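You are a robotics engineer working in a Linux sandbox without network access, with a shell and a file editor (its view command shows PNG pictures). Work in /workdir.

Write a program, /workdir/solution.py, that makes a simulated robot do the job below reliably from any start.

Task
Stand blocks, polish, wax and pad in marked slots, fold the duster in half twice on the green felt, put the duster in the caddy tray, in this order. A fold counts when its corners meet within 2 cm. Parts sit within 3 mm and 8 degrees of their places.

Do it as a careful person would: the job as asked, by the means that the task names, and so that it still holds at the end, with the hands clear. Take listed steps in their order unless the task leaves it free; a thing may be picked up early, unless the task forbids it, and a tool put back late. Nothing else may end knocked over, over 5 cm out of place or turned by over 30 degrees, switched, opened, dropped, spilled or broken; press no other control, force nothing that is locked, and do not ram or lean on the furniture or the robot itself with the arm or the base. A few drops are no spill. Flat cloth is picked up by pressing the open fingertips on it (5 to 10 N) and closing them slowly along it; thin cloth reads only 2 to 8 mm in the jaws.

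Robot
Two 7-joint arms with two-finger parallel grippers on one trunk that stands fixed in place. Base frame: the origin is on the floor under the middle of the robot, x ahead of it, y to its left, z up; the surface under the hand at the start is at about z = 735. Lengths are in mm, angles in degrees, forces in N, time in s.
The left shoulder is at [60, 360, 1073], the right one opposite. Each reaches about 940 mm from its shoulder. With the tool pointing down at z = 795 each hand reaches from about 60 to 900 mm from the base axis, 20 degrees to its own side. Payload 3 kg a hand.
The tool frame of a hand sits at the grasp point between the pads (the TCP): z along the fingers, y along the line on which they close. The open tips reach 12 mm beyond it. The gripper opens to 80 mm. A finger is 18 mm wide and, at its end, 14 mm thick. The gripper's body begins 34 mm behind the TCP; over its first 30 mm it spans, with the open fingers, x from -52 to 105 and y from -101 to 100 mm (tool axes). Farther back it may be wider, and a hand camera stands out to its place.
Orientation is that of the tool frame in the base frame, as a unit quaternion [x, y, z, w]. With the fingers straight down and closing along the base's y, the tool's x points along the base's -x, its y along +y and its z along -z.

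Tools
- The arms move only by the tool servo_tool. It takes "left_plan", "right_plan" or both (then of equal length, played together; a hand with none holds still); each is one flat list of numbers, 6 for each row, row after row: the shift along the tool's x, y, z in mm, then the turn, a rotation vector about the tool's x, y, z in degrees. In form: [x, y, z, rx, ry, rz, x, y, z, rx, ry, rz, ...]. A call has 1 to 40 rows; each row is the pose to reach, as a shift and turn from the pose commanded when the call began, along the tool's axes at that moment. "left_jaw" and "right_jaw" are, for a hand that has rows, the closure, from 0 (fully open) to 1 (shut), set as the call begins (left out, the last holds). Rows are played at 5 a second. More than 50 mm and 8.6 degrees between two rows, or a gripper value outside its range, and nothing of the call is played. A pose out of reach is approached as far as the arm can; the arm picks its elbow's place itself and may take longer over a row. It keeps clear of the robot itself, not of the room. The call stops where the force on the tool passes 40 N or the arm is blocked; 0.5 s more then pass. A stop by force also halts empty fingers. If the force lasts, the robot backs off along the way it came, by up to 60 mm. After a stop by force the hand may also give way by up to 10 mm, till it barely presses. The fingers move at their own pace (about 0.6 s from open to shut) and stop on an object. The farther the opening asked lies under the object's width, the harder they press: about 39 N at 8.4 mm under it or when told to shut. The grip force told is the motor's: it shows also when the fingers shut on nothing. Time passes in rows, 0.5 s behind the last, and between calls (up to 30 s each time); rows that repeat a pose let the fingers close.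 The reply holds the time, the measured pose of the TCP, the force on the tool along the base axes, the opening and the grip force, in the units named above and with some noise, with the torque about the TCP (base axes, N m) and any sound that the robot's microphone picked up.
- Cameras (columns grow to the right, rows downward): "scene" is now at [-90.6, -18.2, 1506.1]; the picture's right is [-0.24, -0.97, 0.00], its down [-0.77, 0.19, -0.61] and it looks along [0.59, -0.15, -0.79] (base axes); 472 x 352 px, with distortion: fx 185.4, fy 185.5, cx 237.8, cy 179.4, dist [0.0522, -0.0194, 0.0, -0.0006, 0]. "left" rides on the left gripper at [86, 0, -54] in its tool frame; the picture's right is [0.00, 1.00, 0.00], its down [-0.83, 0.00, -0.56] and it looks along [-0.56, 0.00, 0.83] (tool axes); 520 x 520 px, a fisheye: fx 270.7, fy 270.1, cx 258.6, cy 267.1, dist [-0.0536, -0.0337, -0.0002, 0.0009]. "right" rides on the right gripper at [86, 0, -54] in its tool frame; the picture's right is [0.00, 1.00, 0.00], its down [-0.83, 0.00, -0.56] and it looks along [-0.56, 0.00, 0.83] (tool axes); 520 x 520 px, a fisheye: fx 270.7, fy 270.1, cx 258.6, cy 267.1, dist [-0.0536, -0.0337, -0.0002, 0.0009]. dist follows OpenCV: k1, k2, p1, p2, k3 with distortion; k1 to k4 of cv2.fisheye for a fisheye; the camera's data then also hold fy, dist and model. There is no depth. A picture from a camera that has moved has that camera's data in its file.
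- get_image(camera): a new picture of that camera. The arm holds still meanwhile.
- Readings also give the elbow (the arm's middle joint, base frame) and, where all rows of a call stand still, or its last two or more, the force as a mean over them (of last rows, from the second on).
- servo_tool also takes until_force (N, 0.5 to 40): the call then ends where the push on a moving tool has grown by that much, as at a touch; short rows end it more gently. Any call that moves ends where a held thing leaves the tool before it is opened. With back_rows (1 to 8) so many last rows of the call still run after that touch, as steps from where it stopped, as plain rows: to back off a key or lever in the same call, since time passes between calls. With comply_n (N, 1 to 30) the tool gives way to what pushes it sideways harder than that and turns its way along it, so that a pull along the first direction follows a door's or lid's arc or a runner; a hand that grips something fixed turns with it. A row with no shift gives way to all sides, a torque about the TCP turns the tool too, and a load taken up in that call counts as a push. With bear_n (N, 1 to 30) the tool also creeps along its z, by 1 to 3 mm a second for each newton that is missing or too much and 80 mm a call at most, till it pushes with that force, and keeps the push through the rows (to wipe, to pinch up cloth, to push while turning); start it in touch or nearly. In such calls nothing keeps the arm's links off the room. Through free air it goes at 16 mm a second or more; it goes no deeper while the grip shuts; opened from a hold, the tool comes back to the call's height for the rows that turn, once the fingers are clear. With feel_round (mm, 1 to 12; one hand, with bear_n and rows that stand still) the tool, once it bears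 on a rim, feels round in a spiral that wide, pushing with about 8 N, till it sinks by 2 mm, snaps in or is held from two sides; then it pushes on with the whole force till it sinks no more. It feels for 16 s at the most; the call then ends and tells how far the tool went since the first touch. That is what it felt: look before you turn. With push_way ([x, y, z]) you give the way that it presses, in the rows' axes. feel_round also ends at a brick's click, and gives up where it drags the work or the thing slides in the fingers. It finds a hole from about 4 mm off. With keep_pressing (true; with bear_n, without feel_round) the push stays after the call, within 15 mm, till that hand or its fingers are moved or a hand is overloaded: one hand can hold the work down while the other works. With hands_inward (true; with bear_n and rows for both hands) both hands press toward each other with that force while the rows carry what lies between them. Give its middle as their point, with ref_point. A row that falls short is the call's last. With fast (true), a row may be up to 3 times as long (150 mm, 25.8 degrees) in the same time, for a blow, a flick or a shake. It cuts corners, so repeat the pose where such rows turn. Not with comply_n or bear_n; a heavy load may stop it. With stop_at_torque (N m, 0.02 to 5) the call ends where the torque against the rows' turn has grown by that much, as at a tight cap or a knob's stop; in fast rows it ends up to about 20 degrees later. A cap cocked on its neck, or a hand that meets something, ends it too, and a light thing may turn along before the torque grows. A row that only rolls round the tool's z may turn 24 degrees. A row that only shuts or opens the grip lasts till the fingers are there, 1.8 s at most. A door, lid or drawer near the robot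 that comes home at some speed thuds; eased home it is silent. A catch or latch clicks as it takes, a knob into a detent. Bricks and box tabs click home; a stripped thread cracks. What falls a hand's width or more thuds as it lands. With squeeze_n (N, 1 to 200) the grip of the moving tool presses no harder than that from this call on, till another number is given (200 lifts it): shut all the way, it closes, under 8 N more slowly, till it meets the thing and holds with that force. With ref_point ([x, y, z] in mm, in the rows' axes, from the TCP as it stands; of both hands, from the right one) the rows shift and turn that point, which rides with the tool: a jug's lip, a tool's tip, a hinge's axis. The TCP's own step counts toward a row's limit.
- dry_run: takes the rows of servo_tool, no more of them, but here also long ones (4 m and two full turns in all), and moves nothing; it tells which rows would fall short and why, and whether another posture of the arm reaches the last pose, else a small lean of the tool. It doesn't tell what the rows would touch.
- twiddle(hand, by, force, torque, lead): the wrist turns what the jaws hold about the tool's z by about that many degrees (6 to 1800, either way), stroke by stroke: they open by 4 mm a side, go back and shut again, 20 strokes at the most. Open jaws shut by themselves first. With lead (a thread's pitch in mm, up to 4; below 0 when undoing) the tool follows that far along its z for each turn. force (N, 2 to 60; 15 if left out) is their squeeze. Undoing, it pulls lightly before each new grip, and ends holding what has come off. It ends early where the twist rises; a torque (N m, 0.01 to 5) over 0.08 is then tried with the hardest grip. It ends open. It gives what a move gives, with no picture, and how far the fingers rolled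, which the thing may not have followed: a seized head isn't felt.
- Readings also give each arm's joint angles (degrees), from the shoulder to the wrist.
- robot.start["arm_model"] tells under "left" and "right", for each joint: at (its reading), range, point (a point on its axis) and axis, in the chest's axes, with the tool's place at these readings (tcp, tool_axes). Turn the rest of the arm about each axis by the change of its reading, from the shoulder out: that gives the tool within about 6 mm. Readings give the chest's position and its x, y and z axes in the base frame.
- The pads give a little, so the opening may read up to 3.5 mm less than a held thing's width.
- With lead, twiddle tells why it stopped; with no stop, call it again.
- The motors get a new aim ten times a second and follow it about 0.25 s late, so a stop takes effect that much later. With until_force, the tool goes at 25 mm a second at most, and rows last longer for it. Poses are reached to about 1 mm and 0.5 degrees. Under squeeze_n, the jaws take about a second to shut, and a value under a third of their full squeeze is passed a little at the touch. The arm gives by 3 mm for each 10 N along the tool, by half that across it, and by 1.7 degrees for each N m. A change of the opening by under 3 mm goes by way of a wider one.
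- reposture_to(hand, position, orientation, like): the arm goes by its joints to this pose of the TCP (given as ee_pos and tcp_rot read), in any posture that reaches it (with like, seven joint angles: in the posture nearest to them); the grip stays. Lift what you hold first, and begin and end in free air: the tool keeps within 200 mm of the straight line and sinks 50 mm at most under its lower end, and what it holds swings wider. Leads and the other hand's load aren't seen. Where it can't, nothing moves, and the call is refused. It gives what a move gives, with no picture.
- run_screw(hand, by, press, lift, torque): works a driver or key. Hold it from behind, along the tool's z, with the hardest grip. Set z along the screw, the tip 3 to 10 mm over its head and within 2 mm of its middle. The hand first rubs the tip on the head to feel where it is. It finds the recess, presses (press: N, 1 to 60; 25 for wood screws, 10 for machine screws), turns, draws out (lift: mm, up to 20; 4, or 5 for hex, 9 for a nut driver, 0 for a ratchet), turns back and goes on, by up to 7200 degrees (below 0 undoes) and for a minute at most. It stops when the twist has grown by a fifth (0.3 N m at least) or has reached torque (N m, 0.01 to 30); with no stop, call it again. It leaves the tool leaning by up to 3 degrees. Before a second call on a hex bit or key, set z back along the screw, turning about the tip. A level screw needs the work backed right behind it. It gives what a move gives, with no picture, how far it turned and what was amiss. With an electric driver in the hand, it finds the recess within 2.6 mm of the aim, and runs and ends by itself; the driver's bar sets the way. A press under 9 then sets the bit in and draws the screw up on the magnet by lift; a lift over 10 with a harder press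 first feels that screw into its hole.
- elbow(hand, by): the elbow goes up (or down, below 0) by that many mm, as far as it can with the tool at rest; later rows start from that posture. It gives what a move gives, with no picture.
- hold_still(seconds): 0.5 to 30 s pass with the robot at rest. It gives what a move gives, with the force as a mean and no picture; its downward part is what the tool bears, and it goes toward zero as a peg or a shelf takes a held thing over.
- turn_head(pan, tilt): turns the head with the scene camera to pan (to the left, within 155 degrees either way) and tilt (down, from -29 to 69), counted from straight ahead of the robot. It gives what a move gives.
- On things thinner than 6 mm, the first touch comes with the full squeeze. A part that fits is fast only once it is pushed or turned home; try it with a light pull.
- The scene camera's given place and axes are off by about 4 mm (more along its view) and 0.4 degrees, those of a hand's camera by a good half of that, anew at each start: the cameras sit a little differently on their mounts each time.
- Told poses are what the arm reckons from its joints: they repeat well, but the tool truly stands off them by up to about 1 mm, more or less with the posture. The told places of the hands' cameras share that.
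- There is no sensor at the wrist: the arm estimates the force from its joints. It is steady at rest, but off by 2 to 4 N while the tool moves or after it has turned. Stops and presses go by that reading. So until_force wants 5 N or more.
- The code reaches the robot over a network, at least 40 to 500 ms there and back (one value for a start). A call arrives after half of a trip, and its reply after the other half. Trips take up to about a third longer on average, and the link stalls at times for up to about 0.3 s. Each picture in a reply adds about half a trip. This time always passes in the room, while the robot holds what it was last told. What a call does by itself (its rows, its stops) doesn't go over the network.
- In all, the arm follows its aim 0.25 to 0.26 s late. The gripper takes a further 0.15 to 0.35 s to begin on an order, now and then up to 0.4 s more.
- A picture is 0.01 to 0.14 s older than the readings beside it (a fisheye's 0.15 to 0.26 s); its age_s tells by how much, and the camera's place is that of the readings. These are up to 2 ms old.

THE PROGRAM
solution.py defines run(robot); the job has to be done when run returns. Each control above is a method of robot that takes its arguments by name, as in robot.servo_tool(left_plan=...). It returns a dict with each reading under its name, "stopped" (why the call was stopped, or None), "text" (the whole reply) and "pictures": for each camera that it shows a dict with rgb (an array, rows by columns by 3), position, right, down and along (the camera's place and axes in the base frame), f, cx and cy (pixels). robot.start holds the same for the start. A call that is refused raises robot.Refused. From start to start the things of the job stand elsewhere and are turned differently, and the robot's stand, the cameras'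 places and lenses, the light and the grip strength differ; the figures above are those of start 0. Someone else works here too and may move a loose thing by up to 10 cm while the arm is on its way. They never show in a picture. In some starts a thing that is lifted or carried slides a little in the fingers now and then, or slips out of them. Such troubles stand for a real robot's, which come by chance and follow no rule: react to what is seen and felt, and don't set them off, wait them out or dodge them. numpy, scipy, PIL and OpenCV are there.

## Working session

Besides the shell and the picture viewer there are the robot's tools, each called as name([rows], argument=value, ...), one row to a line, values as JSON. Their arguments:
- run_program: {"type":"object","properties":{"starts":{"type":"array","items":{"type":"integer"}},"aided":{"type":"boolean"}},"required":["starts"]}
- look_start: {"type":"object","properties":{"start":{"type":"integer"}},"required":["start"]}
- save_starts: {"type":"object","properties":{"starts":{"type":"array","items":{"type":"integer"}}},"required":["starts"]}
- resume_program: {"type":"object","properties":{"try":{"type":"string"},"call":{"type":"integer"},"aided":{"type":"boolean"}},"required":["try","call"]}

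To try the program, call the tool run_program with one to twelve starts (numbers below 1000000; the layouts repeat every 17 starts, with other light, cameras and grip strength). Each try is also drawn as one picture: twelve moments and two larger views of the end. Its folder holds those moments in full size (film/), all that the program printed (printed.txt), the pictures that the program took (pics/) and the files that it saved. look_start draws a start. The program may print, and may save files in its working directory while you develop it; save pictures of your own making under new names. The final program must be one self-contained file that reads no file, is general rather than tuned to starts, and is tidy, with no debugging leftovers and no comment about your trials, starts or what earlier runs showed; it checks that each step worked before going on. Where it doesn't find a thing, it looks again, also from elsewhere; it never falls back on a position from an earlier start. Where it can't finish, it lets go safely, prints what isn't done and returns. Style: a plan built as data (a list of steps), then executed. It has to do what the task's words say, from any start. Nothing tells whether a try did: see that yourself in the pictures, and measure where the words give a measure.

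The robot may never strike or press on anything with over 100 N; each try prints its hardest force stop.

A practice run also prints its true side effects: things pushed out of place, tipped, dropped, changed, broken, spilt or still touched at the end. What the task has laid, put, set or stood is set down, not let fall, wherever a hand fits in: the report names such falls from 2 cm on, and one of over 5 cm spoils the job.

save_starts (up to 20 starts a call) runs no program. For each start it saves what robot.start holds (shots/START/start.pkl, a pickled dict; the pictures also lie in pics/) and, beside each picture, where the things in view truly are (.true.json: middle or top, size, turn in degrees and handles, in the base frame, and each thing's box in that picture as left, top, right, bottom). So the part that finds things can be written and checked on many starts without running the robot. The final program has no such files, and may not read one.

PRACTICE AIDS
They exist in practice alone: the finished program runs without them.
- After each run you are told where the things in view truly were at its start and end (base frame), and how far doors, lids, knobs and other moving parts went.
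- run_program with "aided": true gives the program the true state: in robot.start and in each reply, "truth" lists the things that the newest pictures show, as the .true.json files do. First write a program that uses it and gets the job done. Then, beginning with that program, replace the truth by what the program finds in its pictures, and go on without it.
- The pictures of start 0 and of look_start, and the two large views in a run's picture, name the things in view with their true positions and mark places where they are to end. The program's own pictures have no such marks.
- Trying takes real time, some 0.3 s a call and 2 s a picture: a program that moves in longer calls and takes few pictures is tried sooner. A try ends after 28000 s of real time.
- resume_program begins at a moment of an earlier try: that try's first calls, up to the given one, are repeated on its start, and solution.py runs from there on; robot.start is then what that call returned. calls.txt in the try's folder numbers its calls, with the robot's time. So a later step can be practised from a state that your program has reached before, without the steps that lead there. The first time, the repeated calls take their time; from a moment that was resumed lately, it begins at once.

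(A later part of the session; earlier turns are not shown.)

```bash
cd /workdir/dev/src; cat 50_bench.py
```

```text
# ---------------------------------------------------------------- what is where

FOUND, SURE = 0.25, 0.42  # the likeness from which a part counts as seen, and as seen for certain


class Relief:
    """The heights of all that stands on the table, on a grid of spots."""
    CELL = 4.0

    def __init__(self, spots, clouds):
        self.origin, self.ground, self.top = spots[0, 0, :2], spots[..., 2], spots[..., 2].copy()
        for cloud in clouds:
            np.maximum.at(self.top, self.cells(cloud), cloud[:, 2])

    def cells(self, points, every=1):
        cells = np.clip((points[..., :2] - self.origin) / self.CELL + 0.5, 0, np.subtract(self.top.shape, 1))
        return tuple(np.moveaxis(cells.astype(int) // every, -1, 0))

    def widened(self, margin):
        return cv2.dilate(self.top, cv2.getStructuringElement(cv2.MORPH_ELLIPSE, (2 * int(margin / self.CELL) + 1,) * 2))

    def depth_within(self, points):
        """How far inside the hull of the points each spot lies."""
        mask = np.zeros(self.top.shape, np.uint8)
        cv2.fillConvexPoly(mask, cv2.convexHull(np.column_stack(self.cells(points)[::-1]).astype(np.int32)), 1)
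        return ndimage.distance_transform_edt(mask) * self.CELL

    def route(self, start, end, step, floor, pits):
        """Points, a step apart, of a short way within the hull of the floor that keeps off tall things and pits."""
        inside = self.depth_within(np.vstack([floor[:, :2], start[:2] + 45 * way(np.arange(0, 360, 45))]))
        cost = (1 + 5 * ramp(inside, 60, 0) + 50 * (inside == 0) + 4 * sum(self.depth_within(pit) > 0 for pit in pits)
                + sum(self.widened(margin) - self.ground for margin in (20, 32, 44, 56)) / 30)[::3, ::3]
        moves = list(itertools.product((-1, 0, 1), repeat=2))
        left = np.full(cost.shape, np.inf)
        left[self.cells(end, 3)] = 0.0
        for _ in range(sum(cost.shape)):
            left[1:-1, 1:-1] = np.min([np.roll(left, m, (0, 1)) + cost * np.hypot(*m) for m in moves], 0)[1:-1, 1:-1]
        cells = [np.array(self.cells(start, 3))]
        while 0 < left[tuple(cells[-1])] < np.inf:
            cells.append(min(cells[-1] + moves, key=lambda cell: left[tuple(cell)]))
        points = np.vstack([start[:2], self.origin + (np.array(cells)[1:-1] * 3 + 1) * self.CELL, end[:2]])
        for _ in range(4):
            points[1:-1] = (points[:-2] + points[1:-1] + points[2:]) / 3
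        along = np.r_[0.0, np.cumsum(norm(np.diff(points, axis=0)))]
        marks = np.linspace(0, along[-1], int(along[-1] / step) + 2)
        return np.column_stack([np.interp(marks, along, coordinate) for coordinate in points.T])


class Bench:
    """Where the felt, the caddy and the parts are, as last seen."""

    def __init__(self, arms):
        self.arms = arms
        self.felt = self.caddy = None
        self.slots = {}
        self.poses = {}
        self.unseen = set()
        self.ends_known = set()
        self.duster = np.zeros((0, 3))

    def find_furniture(self):
        """Finds the felt and the caddy, and measures the right camera's mounting against the caddy."""
        arms = self.arms
        views = [arms.view(camera, arms.robot.start) for camera in arms.robot.start["pictures"]]
        for x, y in ((None, None), (330, 330), (480, 200), (380, 520)):
            if x:
                arms.travel({hand: camera_pose((x, y * SIDE[hand], TABLE_Z + 430), 0, 15) for hand in HANDS})
                views = [arms.look(camera) for camera in ("scene", *HANDS)]
            self.felt, self.caddy = find_felt(views), Caddy.find(views)
            if self.felt and self.caddy and self.measure_caddy():
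                return
        raise StepFailed("the felt and the caddy were not both found")

    def measure_caddy(self):
        arms = self.arms
        arms.make_room_for("right")
        views = [self.view_from("right", self.caddy, eye, yaw, pitch) for eye, yaw, pitch in
                 (((-130, 0, 190), 0, 20), ((-80, 70, 160), -70, 0), ((-80, -70, 160), 80, 0))]
        pose, mount_error, support = Caddy.calibrate(views, Caddy.find(views) or self.caddy)
        if support < 0.6:
            return False
        self.caddy, arms.mount_error["right"] = pose, mount_error
        self.slots = Caddy.read_labels(views, pose, PARTS)
        return True

    def view_from(self, hand, frame, eye, yaw=0.0, pitch=15.0):
        """A picture from a place given in a frame on the table."""
        self.arms.travel({hand: frame @ camera_pose(eye, yaw, pitch)}, FULLY_OPEN)
        return self.arms.look(hand)

    def ground(self, points):
        """The points, brought to the height of what lies under them: table, felt, caddy or tray."""
        on_felt, on_caddy = (frame.inverse(at(points, 0.0))[..., :2] for frame in (self.felt, self.caddy))
        return at(points, np.select(
            [(abs(on_caddy - Caddy.TRAY[:2]) < Caddy.TRAY_SIZE / 2).all(-1), (abs(on_caddy) < Caddy.SIZE / 2).all(-1),
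             (abs(on_felt) < FELT_SIDE / 2).all(-1)], [Caddy.TOP_Z + Caddy.TRAY[2], Caddy.TOP_Z, FELT_Z], TABLE_Z))

    def spots(self, middle, half_x, half_y):
        return self.ground(middle[:2] + grid(np.arange(-half_x, half_x, 4), np.arange(-half_y, half_y, 4)))

    def seat(self, part):
        """The pose of the part when it stands in its slot."""
        return self.caddy @ Pose(at(self.slots[part.name], -Caddy.SLOT_DEPTH), np.eye(3))

    def is_seated(self, part):
        pose = self.poses.get(part)
        return bool(pose) and pose.tilt < 6 and norm(pose.place - self.seat(part).place) < 5.0

    def clouds(self, but=None):
        return {part: pose(part.skin) for part, pose in self.poses.items() if part is not but}

    def relief(self):
        spots = self.spots(self.felt.place, 420, 640)
        tray = self.caddy(at(Caddy.TRAY[:2] + grid(*(np.arange(-half, half, 3) for half in Caddy.TRAY_SIZE / 2)), 0.0))
        return Relief(spots, [*self.clouds().values(), self.duster + 30 * UP, tray.reshape(-1, 3)])

    def route(self, relief, start, end, step):
        floor = np.vstack([self.felt(rectangle_edges(0.0, FELT_SIDE)[:, :3]),
                           self.caddy(rectangle_edges(0.0, Caddy.SIZE)[:, :3])])
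        pits = [self.caddy(at(middle + 32 * way(np.arange(0, 360, 45)), 0.0)) for middle in self.slots.values()]
        return relief.route(start, end, step, floor, pits)

    def fits(self, hand, tool, opening):
        """Whether the hand can be there: within reach, off the ground, and with the wrist over the table."""
        if not in_reach(hand, tool) or self.felt.inverse(tool((0, 0, -310)))[0] > 320:
            return False
        points = tool(hand_points(opening))
        return (points - self.ground(points))[:, 2].min() > 2.0

    def clear_for(self, view, part, place):
        """Where the picture isn't taken up by other parts that are nearer than the place."""
        far = norm((place - view.eye.place)[:2])
        return view.clear_of(cloud for cloud in self.clouds(but=part).values()
                             if norm((cloud.mean(0) - view.eye.place)[:2]) < far and norm(cloud.mean(0) - place) < 150)

    def survey(self):
        """Looks over the table for all loose parts, from further places while one isn't seen."""
        rounds = [[("left", (-150, 290, 290)), ("left", (20, 220, 290)), ("right", (-90, 40, 280))],
                  [("right", (-110, -300, 290)), ("right", (10, -130, 260))],
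                  [("right", (40, 100, 210)), ("left", (-180, 170, 210)), ("left", (-30, 360, 210))]]
        missing = [part for part in PARTS if not self.is_seated(part)]
        spots, views = self.spots(self.felt.place, 360, 520), []
        for part in missing:
            self.poses.pop(part, None)
        for stations in rounds:
            for hand, eye in stations:
                self.arms.make_room_for(hand)
                views.append(self.view_from(hand, self.felt, eye))
            for rests, part in itertools.product((1, None), missing):
                if part not in self.poses:
                    self.search(part, views, spots, rests, 0.5 if rests else FOUND if stations is rounds[-1] else SURE)
            self.unseen = set(PARTS) - set(self.poses)
            if not self.unseen:
                break
        self.duster = duster_cloud(views, spots, self.clouds().values())

    def search(self, part, views, spots, rests=None, enough=SURE):
        """Looks for a part in the pictures and notes its pose. With rests=1, only for one that is upright."""
        pose, score = part.search(views, [view.clear for view in views], spots, part.rests[:rests])
        clears = [self.clear_for(view, part, pose.place) for view in views]
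        score = max(score, part.agreement(views, clears, pose))
        if not rests and 0.1 < score < 0.5:
            leaning, leaning_score = part.lean(views, clears, pose)
            if leaning_score > 1.25 * score and abs(wrap(leaning.tilt, 90)) > 6:
                pose, score = leaning, leaning_score
        crowded = any(norm((cloud - pose(part.skin).mean(0))).min() < 8 for cloud in self.clouds(but=part).values())
        if score > enough and not crowded:
            self.poses[part] = pose
            self.ends_known.discard(part)

    def tell_ends(self, block):
        """Looks at an end of a fallen block, to learn which of the two is its printed top."""
        pose = self.poses[block]
        ways = [pose, pose @ Pose(block.height * UP, turn((0, 180, 0)))]
        looks = [(hand, camera_pose(at(way_up(150 * UP), TRAVEL_Z + 65), yaw, 12.0), i)
                 for hand in HANDS for i, way_up in enumerate(ways)
                 for yaw in heading(-way_up.axes[:, 2]) + np.array([-50, 0, 50])]
        hand, tool, i = min(looks, key=lambda look: 1000 * (not in_reach(*look[:2])) + abs(stretch(*look[:2]) - 480)
                            + abs(yaw_of(*look[:2])))
        self.arms.make_room_for(hand)
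        self.arms.travel({hand: tool}, FULLY_OPEN)
        view = self.arms.look(hand)
        seen, _ = block.fit([view], [self.clear_for(view, block, pose.place)], ways[i], (5, 5, 0, 0, 0, 6))
        self.poses[block] = ways[i if block.shows_print(view, seen) else 1 - i]
        self.ends_known.add(block)

    def recheck(self, part, view):
        """Corrects a loose part's pose from a close picture, or forgets it if the part is not about there."""
        pose = self.poses.pop(part)
        clears = [self.clear_for(view, part, pose.place)]
        pose, _ = part.fit([view], clears, pose, (5, 5, 0, 0, 0, 6), reaches=(12, 8, 5, 3))
        pose, support = part.fit([view], clears, pose, (2, 2, 0.5, 1, 1, 2), reaches=(4, 2.5))
        if support > 0.5 and part.agreement([view], clears, pose) > FOUND:
            self.poses[part] = pose
        else:
            self.search(part, [view], self.spots(pose.place, 130, 130))

    def recheck_around(self, target, view):
        """Rechecks a part and those of its loose neighbours that the picture shows well."""
        middle = self.poses[target].place
        for part, pose in list(self.poses.items()):
            near = norm(pose.place - middle) < 130 and not self.is_seated(part)
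            if part is target or near and sample(self.clear_for(view, part, pose.place),
                                                 view.project(pose(part.skin))).mean() > 0.9:
                self.recheck(part, view)

    def track_caddy(self, view, held=()):
        """Corrects the caddy's pose, and that of the parts in it, from a picture. Tells whether it was seen."""
        seated = [part for part in PARTS if self.is_seated(part)]
        hidden_by = [cloud[cloud[:, 2] > Caddy.TOP_Z - 4] for part, cloud in self.clouds().items() if part in seated]
        pose, support = Caddy.track(view, self.caddy, [*hidden_by, *held])
        if support < 0.6:
            pose, support = Caddy.track(view, Caddy.find([view]) or self.caddy, held)
            support *= 1 + 0.07 * len(seated)
        if support < 0.6:
            return False
        self.caddy = pose
        self.poses.update({part: self.seat(part) for part in seated})
        return True

    def check_seated(self, part, view):
        """Looks whether the part stands at the bottom of its slot, and notes it if so."""
        self.poses[part] = self.seat(part)
        self.track_caddy(view)
        seat = self.poses.pop(part)
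        sunk = view.silhouette(seat(part.skin[part.skin[:, 2] > Caddy.SLOT_DEPTH + 3]))
        clears = [self.clear_for(view, part, seat.place) * cv2.dilate(sunk, np.ones((9, 9), np.uint8))]
        pose, _ = part.fit([view], clears, seat, (1, 1, 3, 1, 1, 1))
        if norm(pose.place - seat.place) < 4.0 and part.agreement([view], clears, pose) > FOUND:
            self.poses[part] = seat


def duster_cloud(views, spots, parts):
    """Points of the duster: where all pictures that see a point show yellow, away from the parts."""
    points = at(spots[::2, ::2].reshape(-1, 3), TABLE_Z + 12)
    for view in views:
        pixels = view.project(points)
        points = points[sample(view.colour("yellow"), pixels) + 0.5 > sample(view.clear, pixels)]
    points = points[sum(sample(view.clear, view.project(points)) for view in views) > 1.5]
    for cloud in parts:
        points = points[norm((points - cloud.mean(0))[:, :2]) > 28]
    return np.vstack([points, points + 25 * UP])
```

```bash
cd /workdir/dev/src; cat 55_stand.py 90_plan.py
```

```text
# ---------------------------------------------------------------- standing the parts in the caddy

@dataclass
class Grasp:
    hand: str
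    hold: Pose      # the tool in the part's frame
    width: float
    final: bool     # whether the part can go into its slot held like this

    @property
    def opening(self):
        return self.width + 14.0


class Stander:
    """Stands parts in their slots. Only the right hand reaches those; other grasps bring a part to the felt first."""

    def __init__(self, arms, bench):
        self.arms, self.bench = arms, bench
        self.misses = []

    def stand(self, parts):
        """Stands the parts in their slots, the handiest first."""
        bench = self.bench
        for _ in range(8 + 5 * len(parts)):
            loose = [part for part in parts if not bench.is_seated(part)]
            unplaced = set(PARTS) - set(bench.poses)
            if not loose:
                return
            if unplaced.issuperset(loose) or unplaced - bench.unseen:
                bench.survey()
                for part in bench.unseen.intersection(loose):
                    self.look_into_slot(part)
                if not any(part in bench.poses for part in loose):
                    raise StepFailed(f"the {loose[0].name} is nowhere to be seen")
                continue
            for block in set(BLOCKS).intersection(bench.poses) - bench.ends_known:
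                if bench.poses[block].tilt > 45:
                    bench.tell_ends(block)
            part, grasp = self.next_move([part for part in loose if part in bench.poses])
            if self.pick(part, grasp):
                if part in loose and grasp.final:
                    self.insert(part, grasp)
                else:
                    self.set_aside(part, grasp)
        loose = [part.name for part in parts if not bench.is_seated(part)]
        if loose:
            raise StepFailed(f"the {loose[0]} would not go into its slot")

    def next_move(self, wanted):
        """A wanted part and a grasp for it or, where all are hemmed in, a neighbour to take out of the way."""
        bench = self.bench
        rated = [(merit - 0.03 * bench.slots[part.name][1], part, grasp)
                 for part in wanted for merit, grasp in self.grasps(part)]
        for part, pose in ({} if rated else bench.poses).items():
            distance = min(norm(pose.place - bench.poses[other].place) for other in wanted)
            if distance < 170 and not bench.is_seated(part):
                rated += [(merit - 0.3 * distance, part, grasp) for merit, grasp in self.grasps(part)]
        if not rated:
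            raise StepFailed(f"no hand can get at the {wanted[0].name}")
        return max(rated, key=lambda move: move[0])[1:]

    def grasps(self, part):
        """The ways to take the part as it stands or lies, each with its merit."""
        bench, pose = self.bench, self.bench.poses[part]
        others = np.vstack([np.zeros((0, 3)), *bench.clouds(but=part).values()])
        # Over a slot close to the shoulder the hand has to lean away from the robot.
        lean = 12 if stretch("right", tool_pose(at(bench.seat(part).place, TRAVEL_Z))) < 235 else 0
        slants = {0: 0, lean: 0} | ({} if pose.tilt < 15 else {-38: -3, -46: -2, 54: -5, -90: -25, 90: -25})
        for yaw, (slant, bonus) in itertools.product(range(0, 360, 90 if part in BLOCKS else 10), slants.items()):
            width = part.SIZE[0] if part in BLOCKS and yaw % 180 else part.width
            hold = tool_pose(part.grip_height * UP, yaw, slant)
            if abs(slant) > lean:
                # A fallen part is taken above its middle, so that the fingertips stay off the table.
                upwards = np.sign(slant) * way(yaw) * (9.0 if part in BLOCKS else 2.0)
                hold = tool_pose(at(upwards, part.grip_height - 1), yaw, slant)
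            tool = self.levelled(pose) @ hold
            for hand in HANDS if tool.tilt > 122 else ():
                grasp = Grasp(hand, hold, width, hand == "right" and width == part.width and slant == lean)
                room = hand_clearance(tool, grasp.opening, others)
                if room > 3.0 and bench.fits(hand, tool, grasp.opening) and in_reach(hand, tool.at_height(TRAVEL_Z)):
                    twist = abs(yaw_of(hand, tool) - (90.0 if part not in BLOCKS and hand == "right" else 0.0))
                    missed = sum(hand == other and norm(tool.place - miss.place) < 15
                                 and norm(turn_vector(tool.axes.T @ miss.axes)) < 25 for other, miss in self.misses)
                    yield (min(room, 14) + 0.5 * min(hand_clearance(tool, grasp.opening, bench.duster), 12)
                           + 9 * grasp.final + bonus - 0.012 * twist - 15 * missed
                           - 0.1 * max(330 - stretch(hand, tool), 0)), grasp

    @staticmethod
    def levelled(pose):
        """The pose with a slight tilt taken out: a part that rests on a level surface has none."""
        nearest = pose.axes.T[abs(pose.axes[2]).argmax()]
        error = np.degrees(np.cross(nearest * np.sign(nearest[2]), UP))
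        middle = Pose(40 * UP, np.eye(3))
        return (pose @ middle).nudged(np.r_[0, 0, 0, error]) @ middle.inverse if norm(error) < 4 else pose

    def pick(self, part, grasp):
        """Looks at the part from close above, then takes it. Tells whether the hand holds it."""
        arms, bench, hand = self.arms, self.bench, grasp.hand
        arms.make_room_for(hand)
        planned = self.levelled(bench.poses[part]) @ grasp.hold
        self.misses.append((hand, planned))
        if not arms.travel({hand: planned.at_height(TRAVEL_Z)}, grasp.opening):
            return False
        known = set(bench.poses)
        bench.recheck_around(part, arms.look(hand))
        if set(bench.poses) != known:
            return False
        pose = self.levelled(bench.poses[part])
        tool = pose @ grasp.hold
        others = np.vstack([np.zeros((0, 3)), *bench.clouds(but=part).values()])
        if (norm(tool.place - planned.place) > 12 or norm(turn_vector(tool.axes.T @ planned.axes)) > 15
                or hand_clearance(tool, grasp.opening, others) < 2.0):
            return False
        del bench.poses[part]
        way_out = UP - tool.axes[2, 1] * tool.axes[:, 1]
        above = tool.shifted(way_out / way_out[2] * (pose(part.skin)[:, 2].max() + TIP + 12 - tool.place[2]))
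        arms.move({hand: above.at_height(TRAVEL_Z - 5)})
        if not arms.follow({hand: line(arms.pose(hand), above, 5.0) + line(above, tool, 5.0)}, until_force=8.0):
            arms.grip([hand], 0.0, squeeze_n=part.squeeze)
            if abs(arms.opening(hand) - grasp.width + 1) < 3.5:
                grasp.hold = pose.inverse @ arms.pose(hand)
                self.misses.pop()
                return True
            arms.grip([hand], max(grasp.opening, arms.opening(hand) + 10))
        arms.move({hand: above.at_height(TRAVEL_Z)}, 20.0)
        return False

    def is_holding(self, grasp):
        return abs(self.arms.opening(grasp.hand) - grasp.width + 1) < 5.0

    def carry(self, part, grasp, goal):
        """Takes the held part over the goal (a pose of the tool), low and round things. Tells if it's still held."""
        arms, hand, relief = self.arms, grasp.hand, self.bench.relief()
        start = arms.pose(hand)
        turning = [start, *swing(hand, start, goal)]
        route = [Pose(place, np.eye(3)) for place in at(self.bench.route(relief, start.place, goal.place, 17.0), 0.0)]
        count = max(len(turning), len(route)) - 1
        path = [Pose(there.place, turned.axes) for there, turned in zip(*(arms.spread(p, count) for p in (route, turning)))]
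        points = np.vstack([grasp.hold.inverse(part.skin), hand_points(grasp.width) - 10 * UP])
        tops = relief.widened(12.0)
        tops += np.where(tops > FELT_Z + 2, 22.0, 14.0)
        heights = np.array([(tops[relief.cells(pose(points))] - pose(points)[:, 2]).max() for pose in path])
        heights = ndimage.maximum_filter1d(heights, 3)
        path = [pose.at_height((heights - 15.0 * abs(np.arange(count + 1) - i)).max()) for i, pose in enumerate(path)]
        stopped = arms.follow({hand: line(start, path[0], 17.0) + path[1:] + path[-1:]})
        if stopped and self.is_holding(grasp):
            arms.move({hand: arms.pose(hand).at_height(heights.max() + 20)}, 20.0)
            arms.move({hand: goal.at_height(heights.max() + 20)}, 20.0)
        if not self.is_holding(grasp):
            arms.let_go(hand)
            return False
        return True

    def measure_hold(self, part, grasp, view):
        """Corrects, from a picture, how the part sits in the jaws. Tells whether it was seen there."""
        def fitted(guess, sigma):
            pose, support = part.fit([view], [view.field], guess, sigma, view.tool.axes, (4, 3, 2.5),
                                     grasp.hold.place[2])
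            return support * part.likeness([view], [view.field], pose)[0], pose

        fits = [fitted(view.tool @ grasp.hold.inverse, (1.5, 1, 0.5, 1, 2, 1.5))]
        if fits[0][0] < 0.7:
            shifts = at(grid(np.arange(-16, 17, 1.5), np.arange(-9, 25, 1.5)).reshape(-1, 2), 0.0)[:, (0, 2, 1)]
            shifts, leans = shifts @ view.tool.axes.T, np.arange(-24, 25, 3)
            leaning = [view.tool @ Pose(np.zeros(3), turn((0, lean, 0))) @ grasp.hold.inverse for lean in leans]
            scores = np.array([part.likeness([view], [view.field], pose, shifts) for pose in leaning])
            for i in {len(leans) // 2, *np.argsort(-scores.max(1))[:4]}:
                merit, pose = fitted(leaning[i].shifted(shifts[scores[i].argmax()]), (2, 1, 2, 1, 3, 1.5))
                fits.append((merit * (0.82 - abs(leans[i]) / 120), pose))
        merit, pose = max(fits, key=lambda fit: fit[0])
        if merit > 0.12:
            # Distance along the line of sight is what a picture tells least well: small changes of it are dropped.
            sunk = view.tool.inverse(pose.place)[2] - grasp.hold.inverse.place[2]
            if abs(sunk) < 3.5:
                pose = pose.shifted(view.tool.axes @ (0.6, 0.0, -1.0) * sunk)
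            grasp.hold = pose.inverse @ view.tool
        return merit > 0.12

    def tool_for(self, part, grasp, goal, yaw):
        """The tool's pose that brings the held part to the goal, with the part turned so as to come nearest to yaw."""
        off = wrap(yaw + 90.0 - heading((goal @ grasp.hold).axes[:, 1]))
        twist = off if isinstance(part, Round) else 180.0 * round(off / 180.0)
        return goal @ Pose(np.zeros(3), spin(twist)) @ grasp.hold

    def over_slot(self, part, grasp, gap):
        """The tool's pose at which the part's foot is that far over the rim of its slot."""
        yaw = heading(self.bench.caddy.axes[:, 0]) + (90.0 if isinstance(part, Round) else 0.0)
        return self.tool_for(part, grasp, self.bench.seat(part), yaw).shifted((Caddy.SLOT_DEPTH + gap) * UP)

    def sight(self, part, grasp):
        """Measures the held part and the caddy in one picture. Tells whether both were seen."""
        view = self.arms.look(grasp.hand)
        return (self.measure_hold(part, grasp, view)
                and self.bench.track_caddy(view, [(view.tool @ grasp.hold.inverse)(part.skin)]))

    def insert(self, part, grasp):
        """Stands the held part in its slot or, failing that, on the felt."""
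        arms, hand = self.arms, grasp.hand
        if not self.carry(part, grasp, self.over_slot(part, grasp, 0.0)):
            return
        for aside in ((0, 0), (0, 0), (1.0, 0.6), (-1.0, -0.6), (-0.7, 0.8), (0.7, -0.8)):
            if not self.line_up(part, grasp):
                break
            if self.try_slot(part, grasp, aside):
                arms.grip([hand], grasp.width + 8.0)
                arms.move({hand: arms.pose(hand).shifted(14 * UP)})
                arms.grip([hand], grasp.width + 22.0)
                arms.move({hand: arms.pose(hand).at_height(TRAVEL_Z + 10)}, 20.0)
                self.bench.check_seated(part, arms.look(hand))
                return
            arms.move({hand: self.over_slot(part, grasp, 9.0)}, 15.0)
        if self.is_holding(grasp):
            self.set_aside(part, grasp)
        else:
            arms.let_go(hand)
            self.look_into_slot(part)

    def line_up(self, part, grasp):
        """Brings the held part close over its slot by sight. Tells whether that worked."""
        arms, hand = self.arms, grasp.hand
        for _ in range(5):
            if not self.is_holding(grasp):
                break
            if not self.sight(part, grasp):
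                arms.move({hand: arms.pose(hand).at_height(min(arms.pose(hand).place[2] + 60, TABLE_Z + 270))}, 20.0)
                continue
            goal = self.over_slot(part, grasp, 9.0)
            off = goal.place - arms.pose(hand).place
            if norm(off[:2]) < 3.5 and abs(off[2]) < 16.0:
                return True
            if norm(off[:2]) < 8.0 or self.carry(part, grasp, goal):
                arms.move({hand: goal}, 15.0)
        return False

    def try_slot(self, part, grasp, aside):
        """Lowers the part, a little aside of where its slot was seen if asked. Tells whether it went in."""
        arms, hand = self.arms, grasp.hand

        def depth():
            return self.over_slot(part, grasp, 0.0).place[2] - arms.pose(hand).place[2]

        def sunk_to(goal):
            return arms.pose(hand).shifted((depth() - goal) * UP)

        arms.trim(hand, self.over_slot(part, grasp, 2.5) @ Pose(at(aside, 0.0), np.eye(3)))
        entered, home = sunk_to(3.5), Caddy.SLOT_DEPTH + 4.0
        arms.follow({hand: line(arms.pose(hand), entered, 1.5) + line(entered, sunk_to(home), 3.0)}, until_force=7.0)
        for force in (10.0, 14.0):
            if 3.0 < depth() < Caddy.SLOT_DEPTH - 2.0:
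                arms.touch(hand, sunk_to(home), force, 3.0)
        if abs(depth()) < 4.0:
            grasp.hold = grasp.hold.shifted(-depth() * UP)
        return depth() > Caddy.SLOT_DEPTH - 9.0 and self.is_holding(grasp)

    def look_into_slot(self, part):
        self.arms.make_room_for("right")
        slot = self.bench.seat(part)
        self.bench.check_seated(part, self.bench.view_from("right", slot, (-50, 0, 220), 0.0, 10.0))

    def set_aside(self, part, grasp):
        """Stands the held part on a free spot of the felt; held from its side, it is laid there, top to the right."""
        arms, bench, hand = self.arms, self.bench, grasp.hand
        others = np.vstack([bench.duster, *bench.clouds().values(), bench.caddy.place])
        rests = [Pose(np.zeros(3), spin(yaw)) for yaw in range(-180, 180, 30)]
        if grasp.hold.tilt < 110:
            lying = tool_pose(np.zeros(3)) @ grasp.hold.inverse
            rests = [Pose(-lying(part.skin)[:, 2].min() * UP, spin(yaw - heading(lying.axes[:, 2]))) @ lying
                     for yaw in (-120, -90, -60, 90)]
        rated = []
        for spot in bench.felt(at(grid(np.arange(-120, 121, 30), np.arange(-90, 121, 30)).reshape(-1, 2), 0.0)):
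            room = norm((others - spot)[:, :2]).min()
            for goal in (rest.shifted(spot) for rest in rests):
                tool, now = goal @ grasp.hold, arms.pose(hand)
                if 300 < stretch(hand, tool) < 660 and bench.fits(hand, tool, grasp.opening):
                    effort = abs(yaw_of(hand, tool) - yaw_of(hand, now)) + norm(spot - now.place)
                    rated.append((min(room, 110) + 4 * min(hand_clearance(tool, grasp.opening, others), 25)
                                  - 0.05 * effort, goal))
        rated.sort(key=lambda pair: -pair[0])
        goal = next((goal for _, goal in rated[:200:8] if arms.can_reach(hand, goal @ grasp.hold)), None)
        if not goal:
            self.misses.append((hand, arms.pose(hand)))
        elif self.carry(part, grasp, goal @ grasp.hold):
            arms.move({hand: (goal @ grasp.hold).shifted(14 * UP)}, 15.0)
            if self.is_holding(grasp):
                bench.poses[part] = goal
        arms.let_go(hand)
# ---------------------------------------------------------------- the plan

@dataclass
class Step:
    name: str
    action: Callable[[], None]  # checks its own result and raises StepFailed where that is amiss
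    back: int = 0               # how many steps before it have to be done again after it has failed


def build_plan(bench, stander, folder):
    return [
        Step("find the felt and the caddy", bench.find_furniture),
        Step("stand the sanding blocks in their slots", partial(stander.stand, BLOCKS)),
        *(Step(f"stand the {part.name} in its slot", partial(stander.stand, [part])) for part in (POLISH, WAX, PAD)),
        Step("spread the duster on the felt", folder.spread),
        Step("fold the duster in half", folder.fold_once, back=1),
        Step("fold the duster in half again", folder.fold_twice, back=2),
        Step("put the duster in the tray", folder.put_away, back=3),
    ]


def execute(plan, recover, retries=6):
    """Does the steps in their order, going back after a failure. Gives the steps that are left undone."""
    index = 0
    while index < len(plan) and retries >= 0:
        step = plan[index]
        try:
            step.action()
            print(f"Done: {step.name}.")
            index += 1
        except StepFailed as failure:
            print(f"Failed to {step.name}: {failure}.")
            recover()
            index, retries = index - step.back, retries - 1
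    return plan[index:]


def run(robot):
    arms = Arms(robot)
    bench = Bench(arms)
    folder = Folder(arms, bench)
    for step in execute(build_plan(bench, Stander(arms, bench), folder), folder.set_down):
        print(f"Not done: {step.name}.")
    arms.park(*HANDS)
```

```bash
cd /workdir/dev/src; cat 60_outline.py 62_cloth_hands.py
```

```text
# ---------------------------------------------------------------- seeing the duster

DUSTER_SIDE = 294.0


def fit_line(points):
    """A point and the direction, from the first towards the last, of the line that most of the points lie on."""
    weights = np.ones(len(points))
    for scale in (12.0, 6.0, 3.0, 2.0, 2.0):
        middle = np.average(points, 0, weights)
        along = np.linalg.svd((points - middle) * np.sqrt(weights)[:, None], full_matrices=False)[2][0]
        weights = 1 / (1 + ((points - middle) @ across(along) / scale) ** 2) ** 2
    return middle, along * np.sign(along @ (points[-1] - points[0]))


def crossing(first, second):
    (start, along), (other, other_along) = first, second
    return start + along * ((other - start) @ across(other_along)) / (along @ across(other_along) + 1e-9)


@dataclass
class Corner:
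    tip: np.ndarray
    inward: np.ndarray
    angle: float
    sharpness: float  # 1 where two straight edges meet in a point

    @property
    def likeness(self):
        """How much it looks like one of the cloth's own corners, from 0 to 1."""
        return self.sharpness * ramp(self.angle, 135, 100) * ramp(self.angle, -10, 80)

    def inside(self, depth):
        return self.tip + self.inward * depth


class Outline:
    """The duster's outline on the table, from pictures taken above it."""
    CELL = 2.0

    def __init__(self, views, spots, hidden_by=()):
        self.origin = spots[0, 0, :2]
        yellow, warmth = np.full((2, *spots.shape[:2]), np.inf)
        for view in views:
            pixels = view.project(spots)
            unseen = np.where(sample(view.clear_of(hidden_by), pixels) > 0.9, 0.0, np.inf)
            yellow = np.minimum(yellow, sample(view.colour("yellow"), pixels) + unseen)
            warmth = np.minimum(warmth, sample(view.rgb @ np.float32((1, 0, -1)), pixels) + unseen)
        seen = np.isfinite(yellow)
        self.shade = sample(views[-1].tones[..., 0], views[-1].project(spots))
        self.warmth = np.where(seen, warmth, 0.0).astype(np.float32)
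        patches, _ = ndimage.label(ndimage.binary_opening(seen & (yellow > 0.5)))
        self.mask = ndimage.binary_fill_holes(patches == 1 + np.bincount(patches.ravel(), minlength=2)[1:].argmax())
        self.points = spots[self.mask][:, :2]
        self.share = len(self.points) * (self.CELL / DUSTER_SIDE) ** 2
        self.is_whole = self.share > 0.1 and (ndimage.binary_dilation(self.mask, iterations=2) & ~seen).sum() < 25

    @cached_property
    def rim(self):
        """Points round the outline, anticlockwise and 2 mm apart, where the colour is halfway to the ground's."""
        def evened(ring):
            ring = ndimage.gaussian_filter1d(ring, 1.0, axis=0, mode="wrap")
            along = np.r_[0.0, np.cumsum(norm(np.diff(ring, axis=0)))]
            return np.column_stack([np.interp(np.arange(0, along[-1], 2.0), along, values) for values in ring.T])

        contours, _ = cv2.findContours(self.mask.astype(np.uint8), cv2.RETR_EXTERNAL, cv2.CHAIN_APPROX_NONE)
        rim = evened(self.origin + contours[0][:, 0, ::-1] * self.CELL)
        inward = across(unit(np.roll(rim, -3, 0) - np.roll(rim, 3, 0)))
        cuts = self.read(self.warmth, rim[:, None] + np.arange(-5.5, 6.0)[:, None] * inward[:, None])
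        ground, cloth = cuts[:, :1], cuts[:, -1:]
        shifts = np.where(cloth[:, 0] > ground[:, 0] + 20, 6.0 - ramp(cuts, ground, cloth + 1e-3).sum(1), 0.0)
        return evened(rim + shifts[:, None] * inward)

    def read(self, plan, points):
        return sample(plan, ((np.asarray(points)[..., :2] - self.origin) / self.CELL)[..., ::-1])

    @cached_property
    def depths(self):
        inside, outside = (ndimage.distance_transform_edt(mask) for mask in (self.mask, ~self.mask))
        return ((inside - outside) * self.CELL).astype(np.float32)

    def depth(self, points):
        """How far inside the outline the points lie; below 0 outside it."""
        return self.read(self.depths, points)

    @cached_property
    def creases(self):
        """How sharply the shade changes at each spot of the cloth, from 0 to 1."""
        steepness = ndimage.gaussian_gradient_magnitude(self.shade, 0.8) / self.CELL
        return (ramp(steepness, 0.004, 0.03) * (self.depths > 6)).astype(np.float32)

    def corner_at(self, index):
        edges = [fit_line(np.take(self.rim, index + side * np.arange(4, 24), 0, mode="wrap")) for side in (1, -1)]
        (_, ahead), (_, behind) = edges
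        angle, point = (heading(behind) - heading(ahead)) % 360, crossing(*edges)
        blunt = norm(point - self.rim[index]) * np.sin(np.radians(angle / 2))
        return Corner(point if blunt < 4.0 else self.rim[index], way(heading(ahead) + angle / 2), angle, ramp(blunt, 11, 3))

    @cached_property
    def corners(self):
        def angles(reach):
            ahead, behind = (np.roll(self.rim, side * reach, 0) - self.rim for side in (-1, 1))
            return np.degrees(np.arctan2((across(ahead) * behind).sum(1), (ahead * behind).sum(1))) % 360

        blunt = (angles(7) + angles(20)) / 2
        tips = (blunt == ndimage.minimum_filter1d(blunt, 25, mode="wrap")) & (blunt < 148)
        return [self.corner_at(index) for index in np.flatnonzero(tips | (blunt == blunt.min()))]

    def quad(self, facing):
        """The four corners that span the largest area, anticlockwise from the side that looks most towards facing."""
        def area(corners):
            tips = np.array([corner.tip for corner in corners])
            return (across(tips) * np.roll(tips, -1, 0)).sum()

        corners = max(itertools.combinations_with_replacement(self.corners, 4), key=area)
        first = max(range(4), key=lambda i: across(unit(corners[i].tip - corners[i - 3].tip)) @ way(facing))
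        return corners[first:] + corners[:first]

    def on_rim(self, point):
        """The point, moved square to the outline till it lies on it."""
        nearest = norm(self.rim - point).argmin()
        middle, along = fit_line(np.take(self.rim, nearest + np.arange(-14, 15), 0, mode="wrap"))
        return middle + along * ((point - middle) @ along)

    def is_straight(self, start, end, within=13.0):
        return abs(self.depth(np.linspace(start, end, 30))).max() < within

    def near_sides(self):
        """The left and the right corner of each straight side that both arms can get at and may be an edge."""
        shortest = np.interp(self.share, (0.32, 0.35, 0.54, 0.63), (400, 205, 205, 170))
        return [(left, right) for left, right in itertools.permutations(self.corners, 2)
                if shortest < norm(right.tip - left.tip) < 315 and -162 < heading(right.tip - left.tip) < -25
                and self.is_straight(left.tip, right.tip, 28.0)
                and self.depth([(left.tip + right.tip) / 2 + 70 * across(unit(right.tip - left.tip))])[0] > 10]

    @cached_property
    def near_edge(self):
        return self.quad(180)[:2]

    def rung(self, distance):
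        """The points of the left and the right side that lie so far from the corners of the near edge."""
        ends = []
        for corner, onward in zip(self.near_edge, (-1, 1)):
            side = np.roll(self.rim, -norm(self.rim - corner.tip).argmin(), 0)[::onward]
            point = side[(norm(side - corner.tip) > distance).argmax()]
            ends.append(corner.tip + unit(point - corner.tip) * distance)
        return np.array(ends)

    @property
    def is_flat(self):
        """Whether the cloth lies open, but for a narrow hem at its far edge."""
        left, right = self.near_edge
        widths = [norm(np.subtract(*self.rung(distance))) for distance in (20, 80, 145, 190, 232)]
        return (self.share > 0.74 and min(left.likeness, right.likeness) > 0.6 and self.is_straight(left.tip, right.tip)
                and all(abs(width - DUSTER_SIDE) < 14 for width in widths))

    def is_rectangle(self, facing, width, depth):
        """Whether it has four straight sides with lengths within these ranges: across facing, and along it."""
        if self.share < 0.1:
            return False
        tips = [corner.tip for corner in self.quad(facing)]
        return all(self.is_straight(tips[i], tips[i - 3]) and low < norm(tips[i] - tips[i - 3]) < high
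                   for i, (low, high) in enumerate((width, depth, width, depth)))

    @property
    def is_quartered(self):
        return self.is_rectangle(-90, (132, 160), (132, 160))
# ---------------------------------------------------------------- holding cloth

def hand_pair(middle, z, gap, axis=-90.0, pitch=0.0):
    """Both tools back to back on a line that runs from the left one towards axis, their jaws closing across it."""
    return {hand: tool_pose(at(middle[:2] - SIDE[hand] * gap / 2 * way(axis), z), axis + 90 - 90 * SIDE[hand], pitch)
            for hand in HANDS}


class ClothHands:
    """Takes hold of cloth, moves it and lets it go. Tools are given as a pose for each hand that takes part."""
    OPENING = 44.0
    # The stages of a scoop: how far the outer fingertip is past the fold, its height, the opening and the hand's lean.
    SCOOP = ((-4, 3.2, 44, 12), (2, 3.5, 39, 12), (6, 9, 34, 20), (11, 15, 26, 28), (17, 20, 16, 32), (22, 21, 5, 32))

    def __init__(self, arms, bench):
        self.arms, self.bench = arms, bench

    def holds(self, hand, thickest=16.0):
        return 1.1 < self.arms.opening(hand) < thickest

    def holders(self):
        return [hand for hand in HANDS if self.holds(hand)]

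    def span(self):
        """The middle between the hands, how far they are apart and the heading from the left to the right one."""
        left, right = (self.arms.pose(hand).place for hand in HANDS)
        return (left + right) / 2, norm((right - left)[:2]), heading(right - left)

    def hovering(self, tool, gap):
        """The tool's pose with the fingertips that far over the ground."""
        tips = tool(at(grid((-9, 9), (-36, 0, 36)), TIP))
        return tool.shifted((gap + (self.bench.ground(tips) - tips)[..., 2].max()) * UP)

    def has_room(self, hand, tool):
        tool, parts = self.hovering(tool, 4.0), np.vstack([*self.bench.clouds().values()])
        return self.bench.fits(hand, tool, self.OPENING) and hand_clearance(tool, self.OPENING, parts) > 12.0

    def reach(self, tools, gap):
        """Brings open hands over their places, each from its own side, and down to gap. Tells if they got there."""
        arms = self.arms
        apart = np.subtract(*(tools.get(hand, arms.pose(hand)).place[:2] for hand in HANDS))
        aside = at(unit(apart), 0.0) * max(270.0 - norm(apart), 0.0) / len(tools)
        above = {hand: tool.at_height(TRAVEL_Z) for hand, tool in tools.items()}
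        if not arms.travel({hand: tool.shifted(SIDE[hand] * aside) for hand, tool in above.items()}, self.OPENING):
            return False
        arms.follow({hand: line(arms.pose(hand), above[hand]) + line(above[hand], self.hovering(tool, gap + 24), 25.0)
                     + [self.hovering(tool, gap + extra) for extra in (12, 4, 0, 0)]
                     for hand, tool in tools.items()}, squeeze_n=200)
        return all(arms.is_at(hand, self.hovering(tool, gap)) for hand, tool in tools.items())

    def shut(self, hands):
        self.arms.grip(hands, 5.0)
        self.arms.grip(hands, 0.0, 4)
        return all(map(self.holds, hands))

    def pinch(self, tools):
        """Presses the open fingertips on flat cloth and closes them bit by bit. Tells whether all hands hold it."""
        arms = self.arms
        if not self.reach(tools, 5.0):
            return False
        misread = max(-np.dot(arms.readings[f"{hand}_contact_force"], tool.axes[:, 2]) for hand, tool in tools.items())
        trying = tools
        for press, widths in ((6.0, (36, 29, 22)), (8.0, (36, 29, 22, 15)), (9.0, (36, 29, 22, 15, 8))):
            if trying is not tools:
                arms.move(trying)
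                arms.grip(trying, self.OPENING)
            press += float(np.clip(misread, 0.0, 4.0))
            arms.grip(trying, None, 5, bear_n=press)
            for width in widths:
                arms.grip(trying, width, bear_n=press)
            arms.move({hand: arms.pose(hand).shifted(5.0 * UP) for hand in trying})
            self.shut(trying)
            trying = {hand: self.hovering(tools[hand], 8.0) for hand in trying if not self.holds(hand, 5.0)}
            if not trying:
                break
        return all(map(self.holds, tools))

    def scoop(self, hand, fold, yaw):
        """Takes a fold that runs along yaw, the cloth to its left. Tells whether the jaws hold it.

        The outer finger turns the fold up while the hand leans over it, so that the inner one drags no layer.
        """
        def tool(inward, height, opening, lean):
            outer_tip = tool_pose(at(fold + inward * way(yaw + 90), ground + height), yaw)
            return outer_tip @ Pose(np.zeros(3), turn((-lean, 0, 0))) @ Pose(np.array([0, opening / 2, -TIP]), np.eye(3))

        arms, ground = self.arms, self.bench.ground(fold)[2]
        above = tool(-4, 120, self.OPENING, 12)
        if not (all(self.bench.fits(hand, tool(*stage).shifted(3 * UP), stage[2]) for stage in self.SCOOP)
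                and arms.travel({hand: above}, self.OPENING)):
            return False
        arms.move({hand: above.shifted(-100 * UP)}, 25.0, squeeze_n=200)
        for stage in self.SCOOP:
            arms.move({hand: tool(*stage)}, 7.0, stage[2])
        return self.shut([hand])

    def carry(self, tools, step=15.0):
        """Moves hands that hold the cloth. Tells whether they all got there with it."""
        for _ in range(4):
            stopped = self.arms.move(tools, step)
            if not stopped or not all(map(self.holds, tools)):
                break
        return not stopped and all(map(self.holds, tools))

    def tauten(self):
        """Draws the hands apart till the cloth pulls on them, and eases off. Gives how far apart they are then."""
        middle, _, axis = self.span()
        self.arms.move(hand_pair(middle, middle[2], DUSTER_SIDE, axis), 2.5, until_force=5.0)
        gap = self.span()[1] - 5.0
        self.arms.move(hand_pair(middle, middle[2], gap, axis))
        return gap

    def lay(self, tools_at, drop):
        """Lays cloth that hangs down by drop, drawing it along. tools_at(distance, z) gives the poses that far on."""
        return all(self.carry(tools_at(distance, FELT_Z + height), step)
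                   for distance, height, step in ((0, drop + 12, 15), (70, drop - 37, 10), (drop + 35, 19, 12)))

    def release(self, hands, onward=(0.0, 0.0)):
        """Opens the jaws and lifts them out with a stroke onward, which tips over what they held."""
        arms = self.arms
        arms.grip(hands, max(20.0, *map(arms.opening, hands)), 3)
        aside = {hand: arms.pose(hand).shifted(at(onward, 19.0)) for hand in hands}
        arms.follow({hand: line(arms.pose(hand), tool, 8.0) + line(tool, tool.at_height(max(tool.place[2], TRAVEL_Z)), 25.0)
                     for hand, tool in aside.items()})
```

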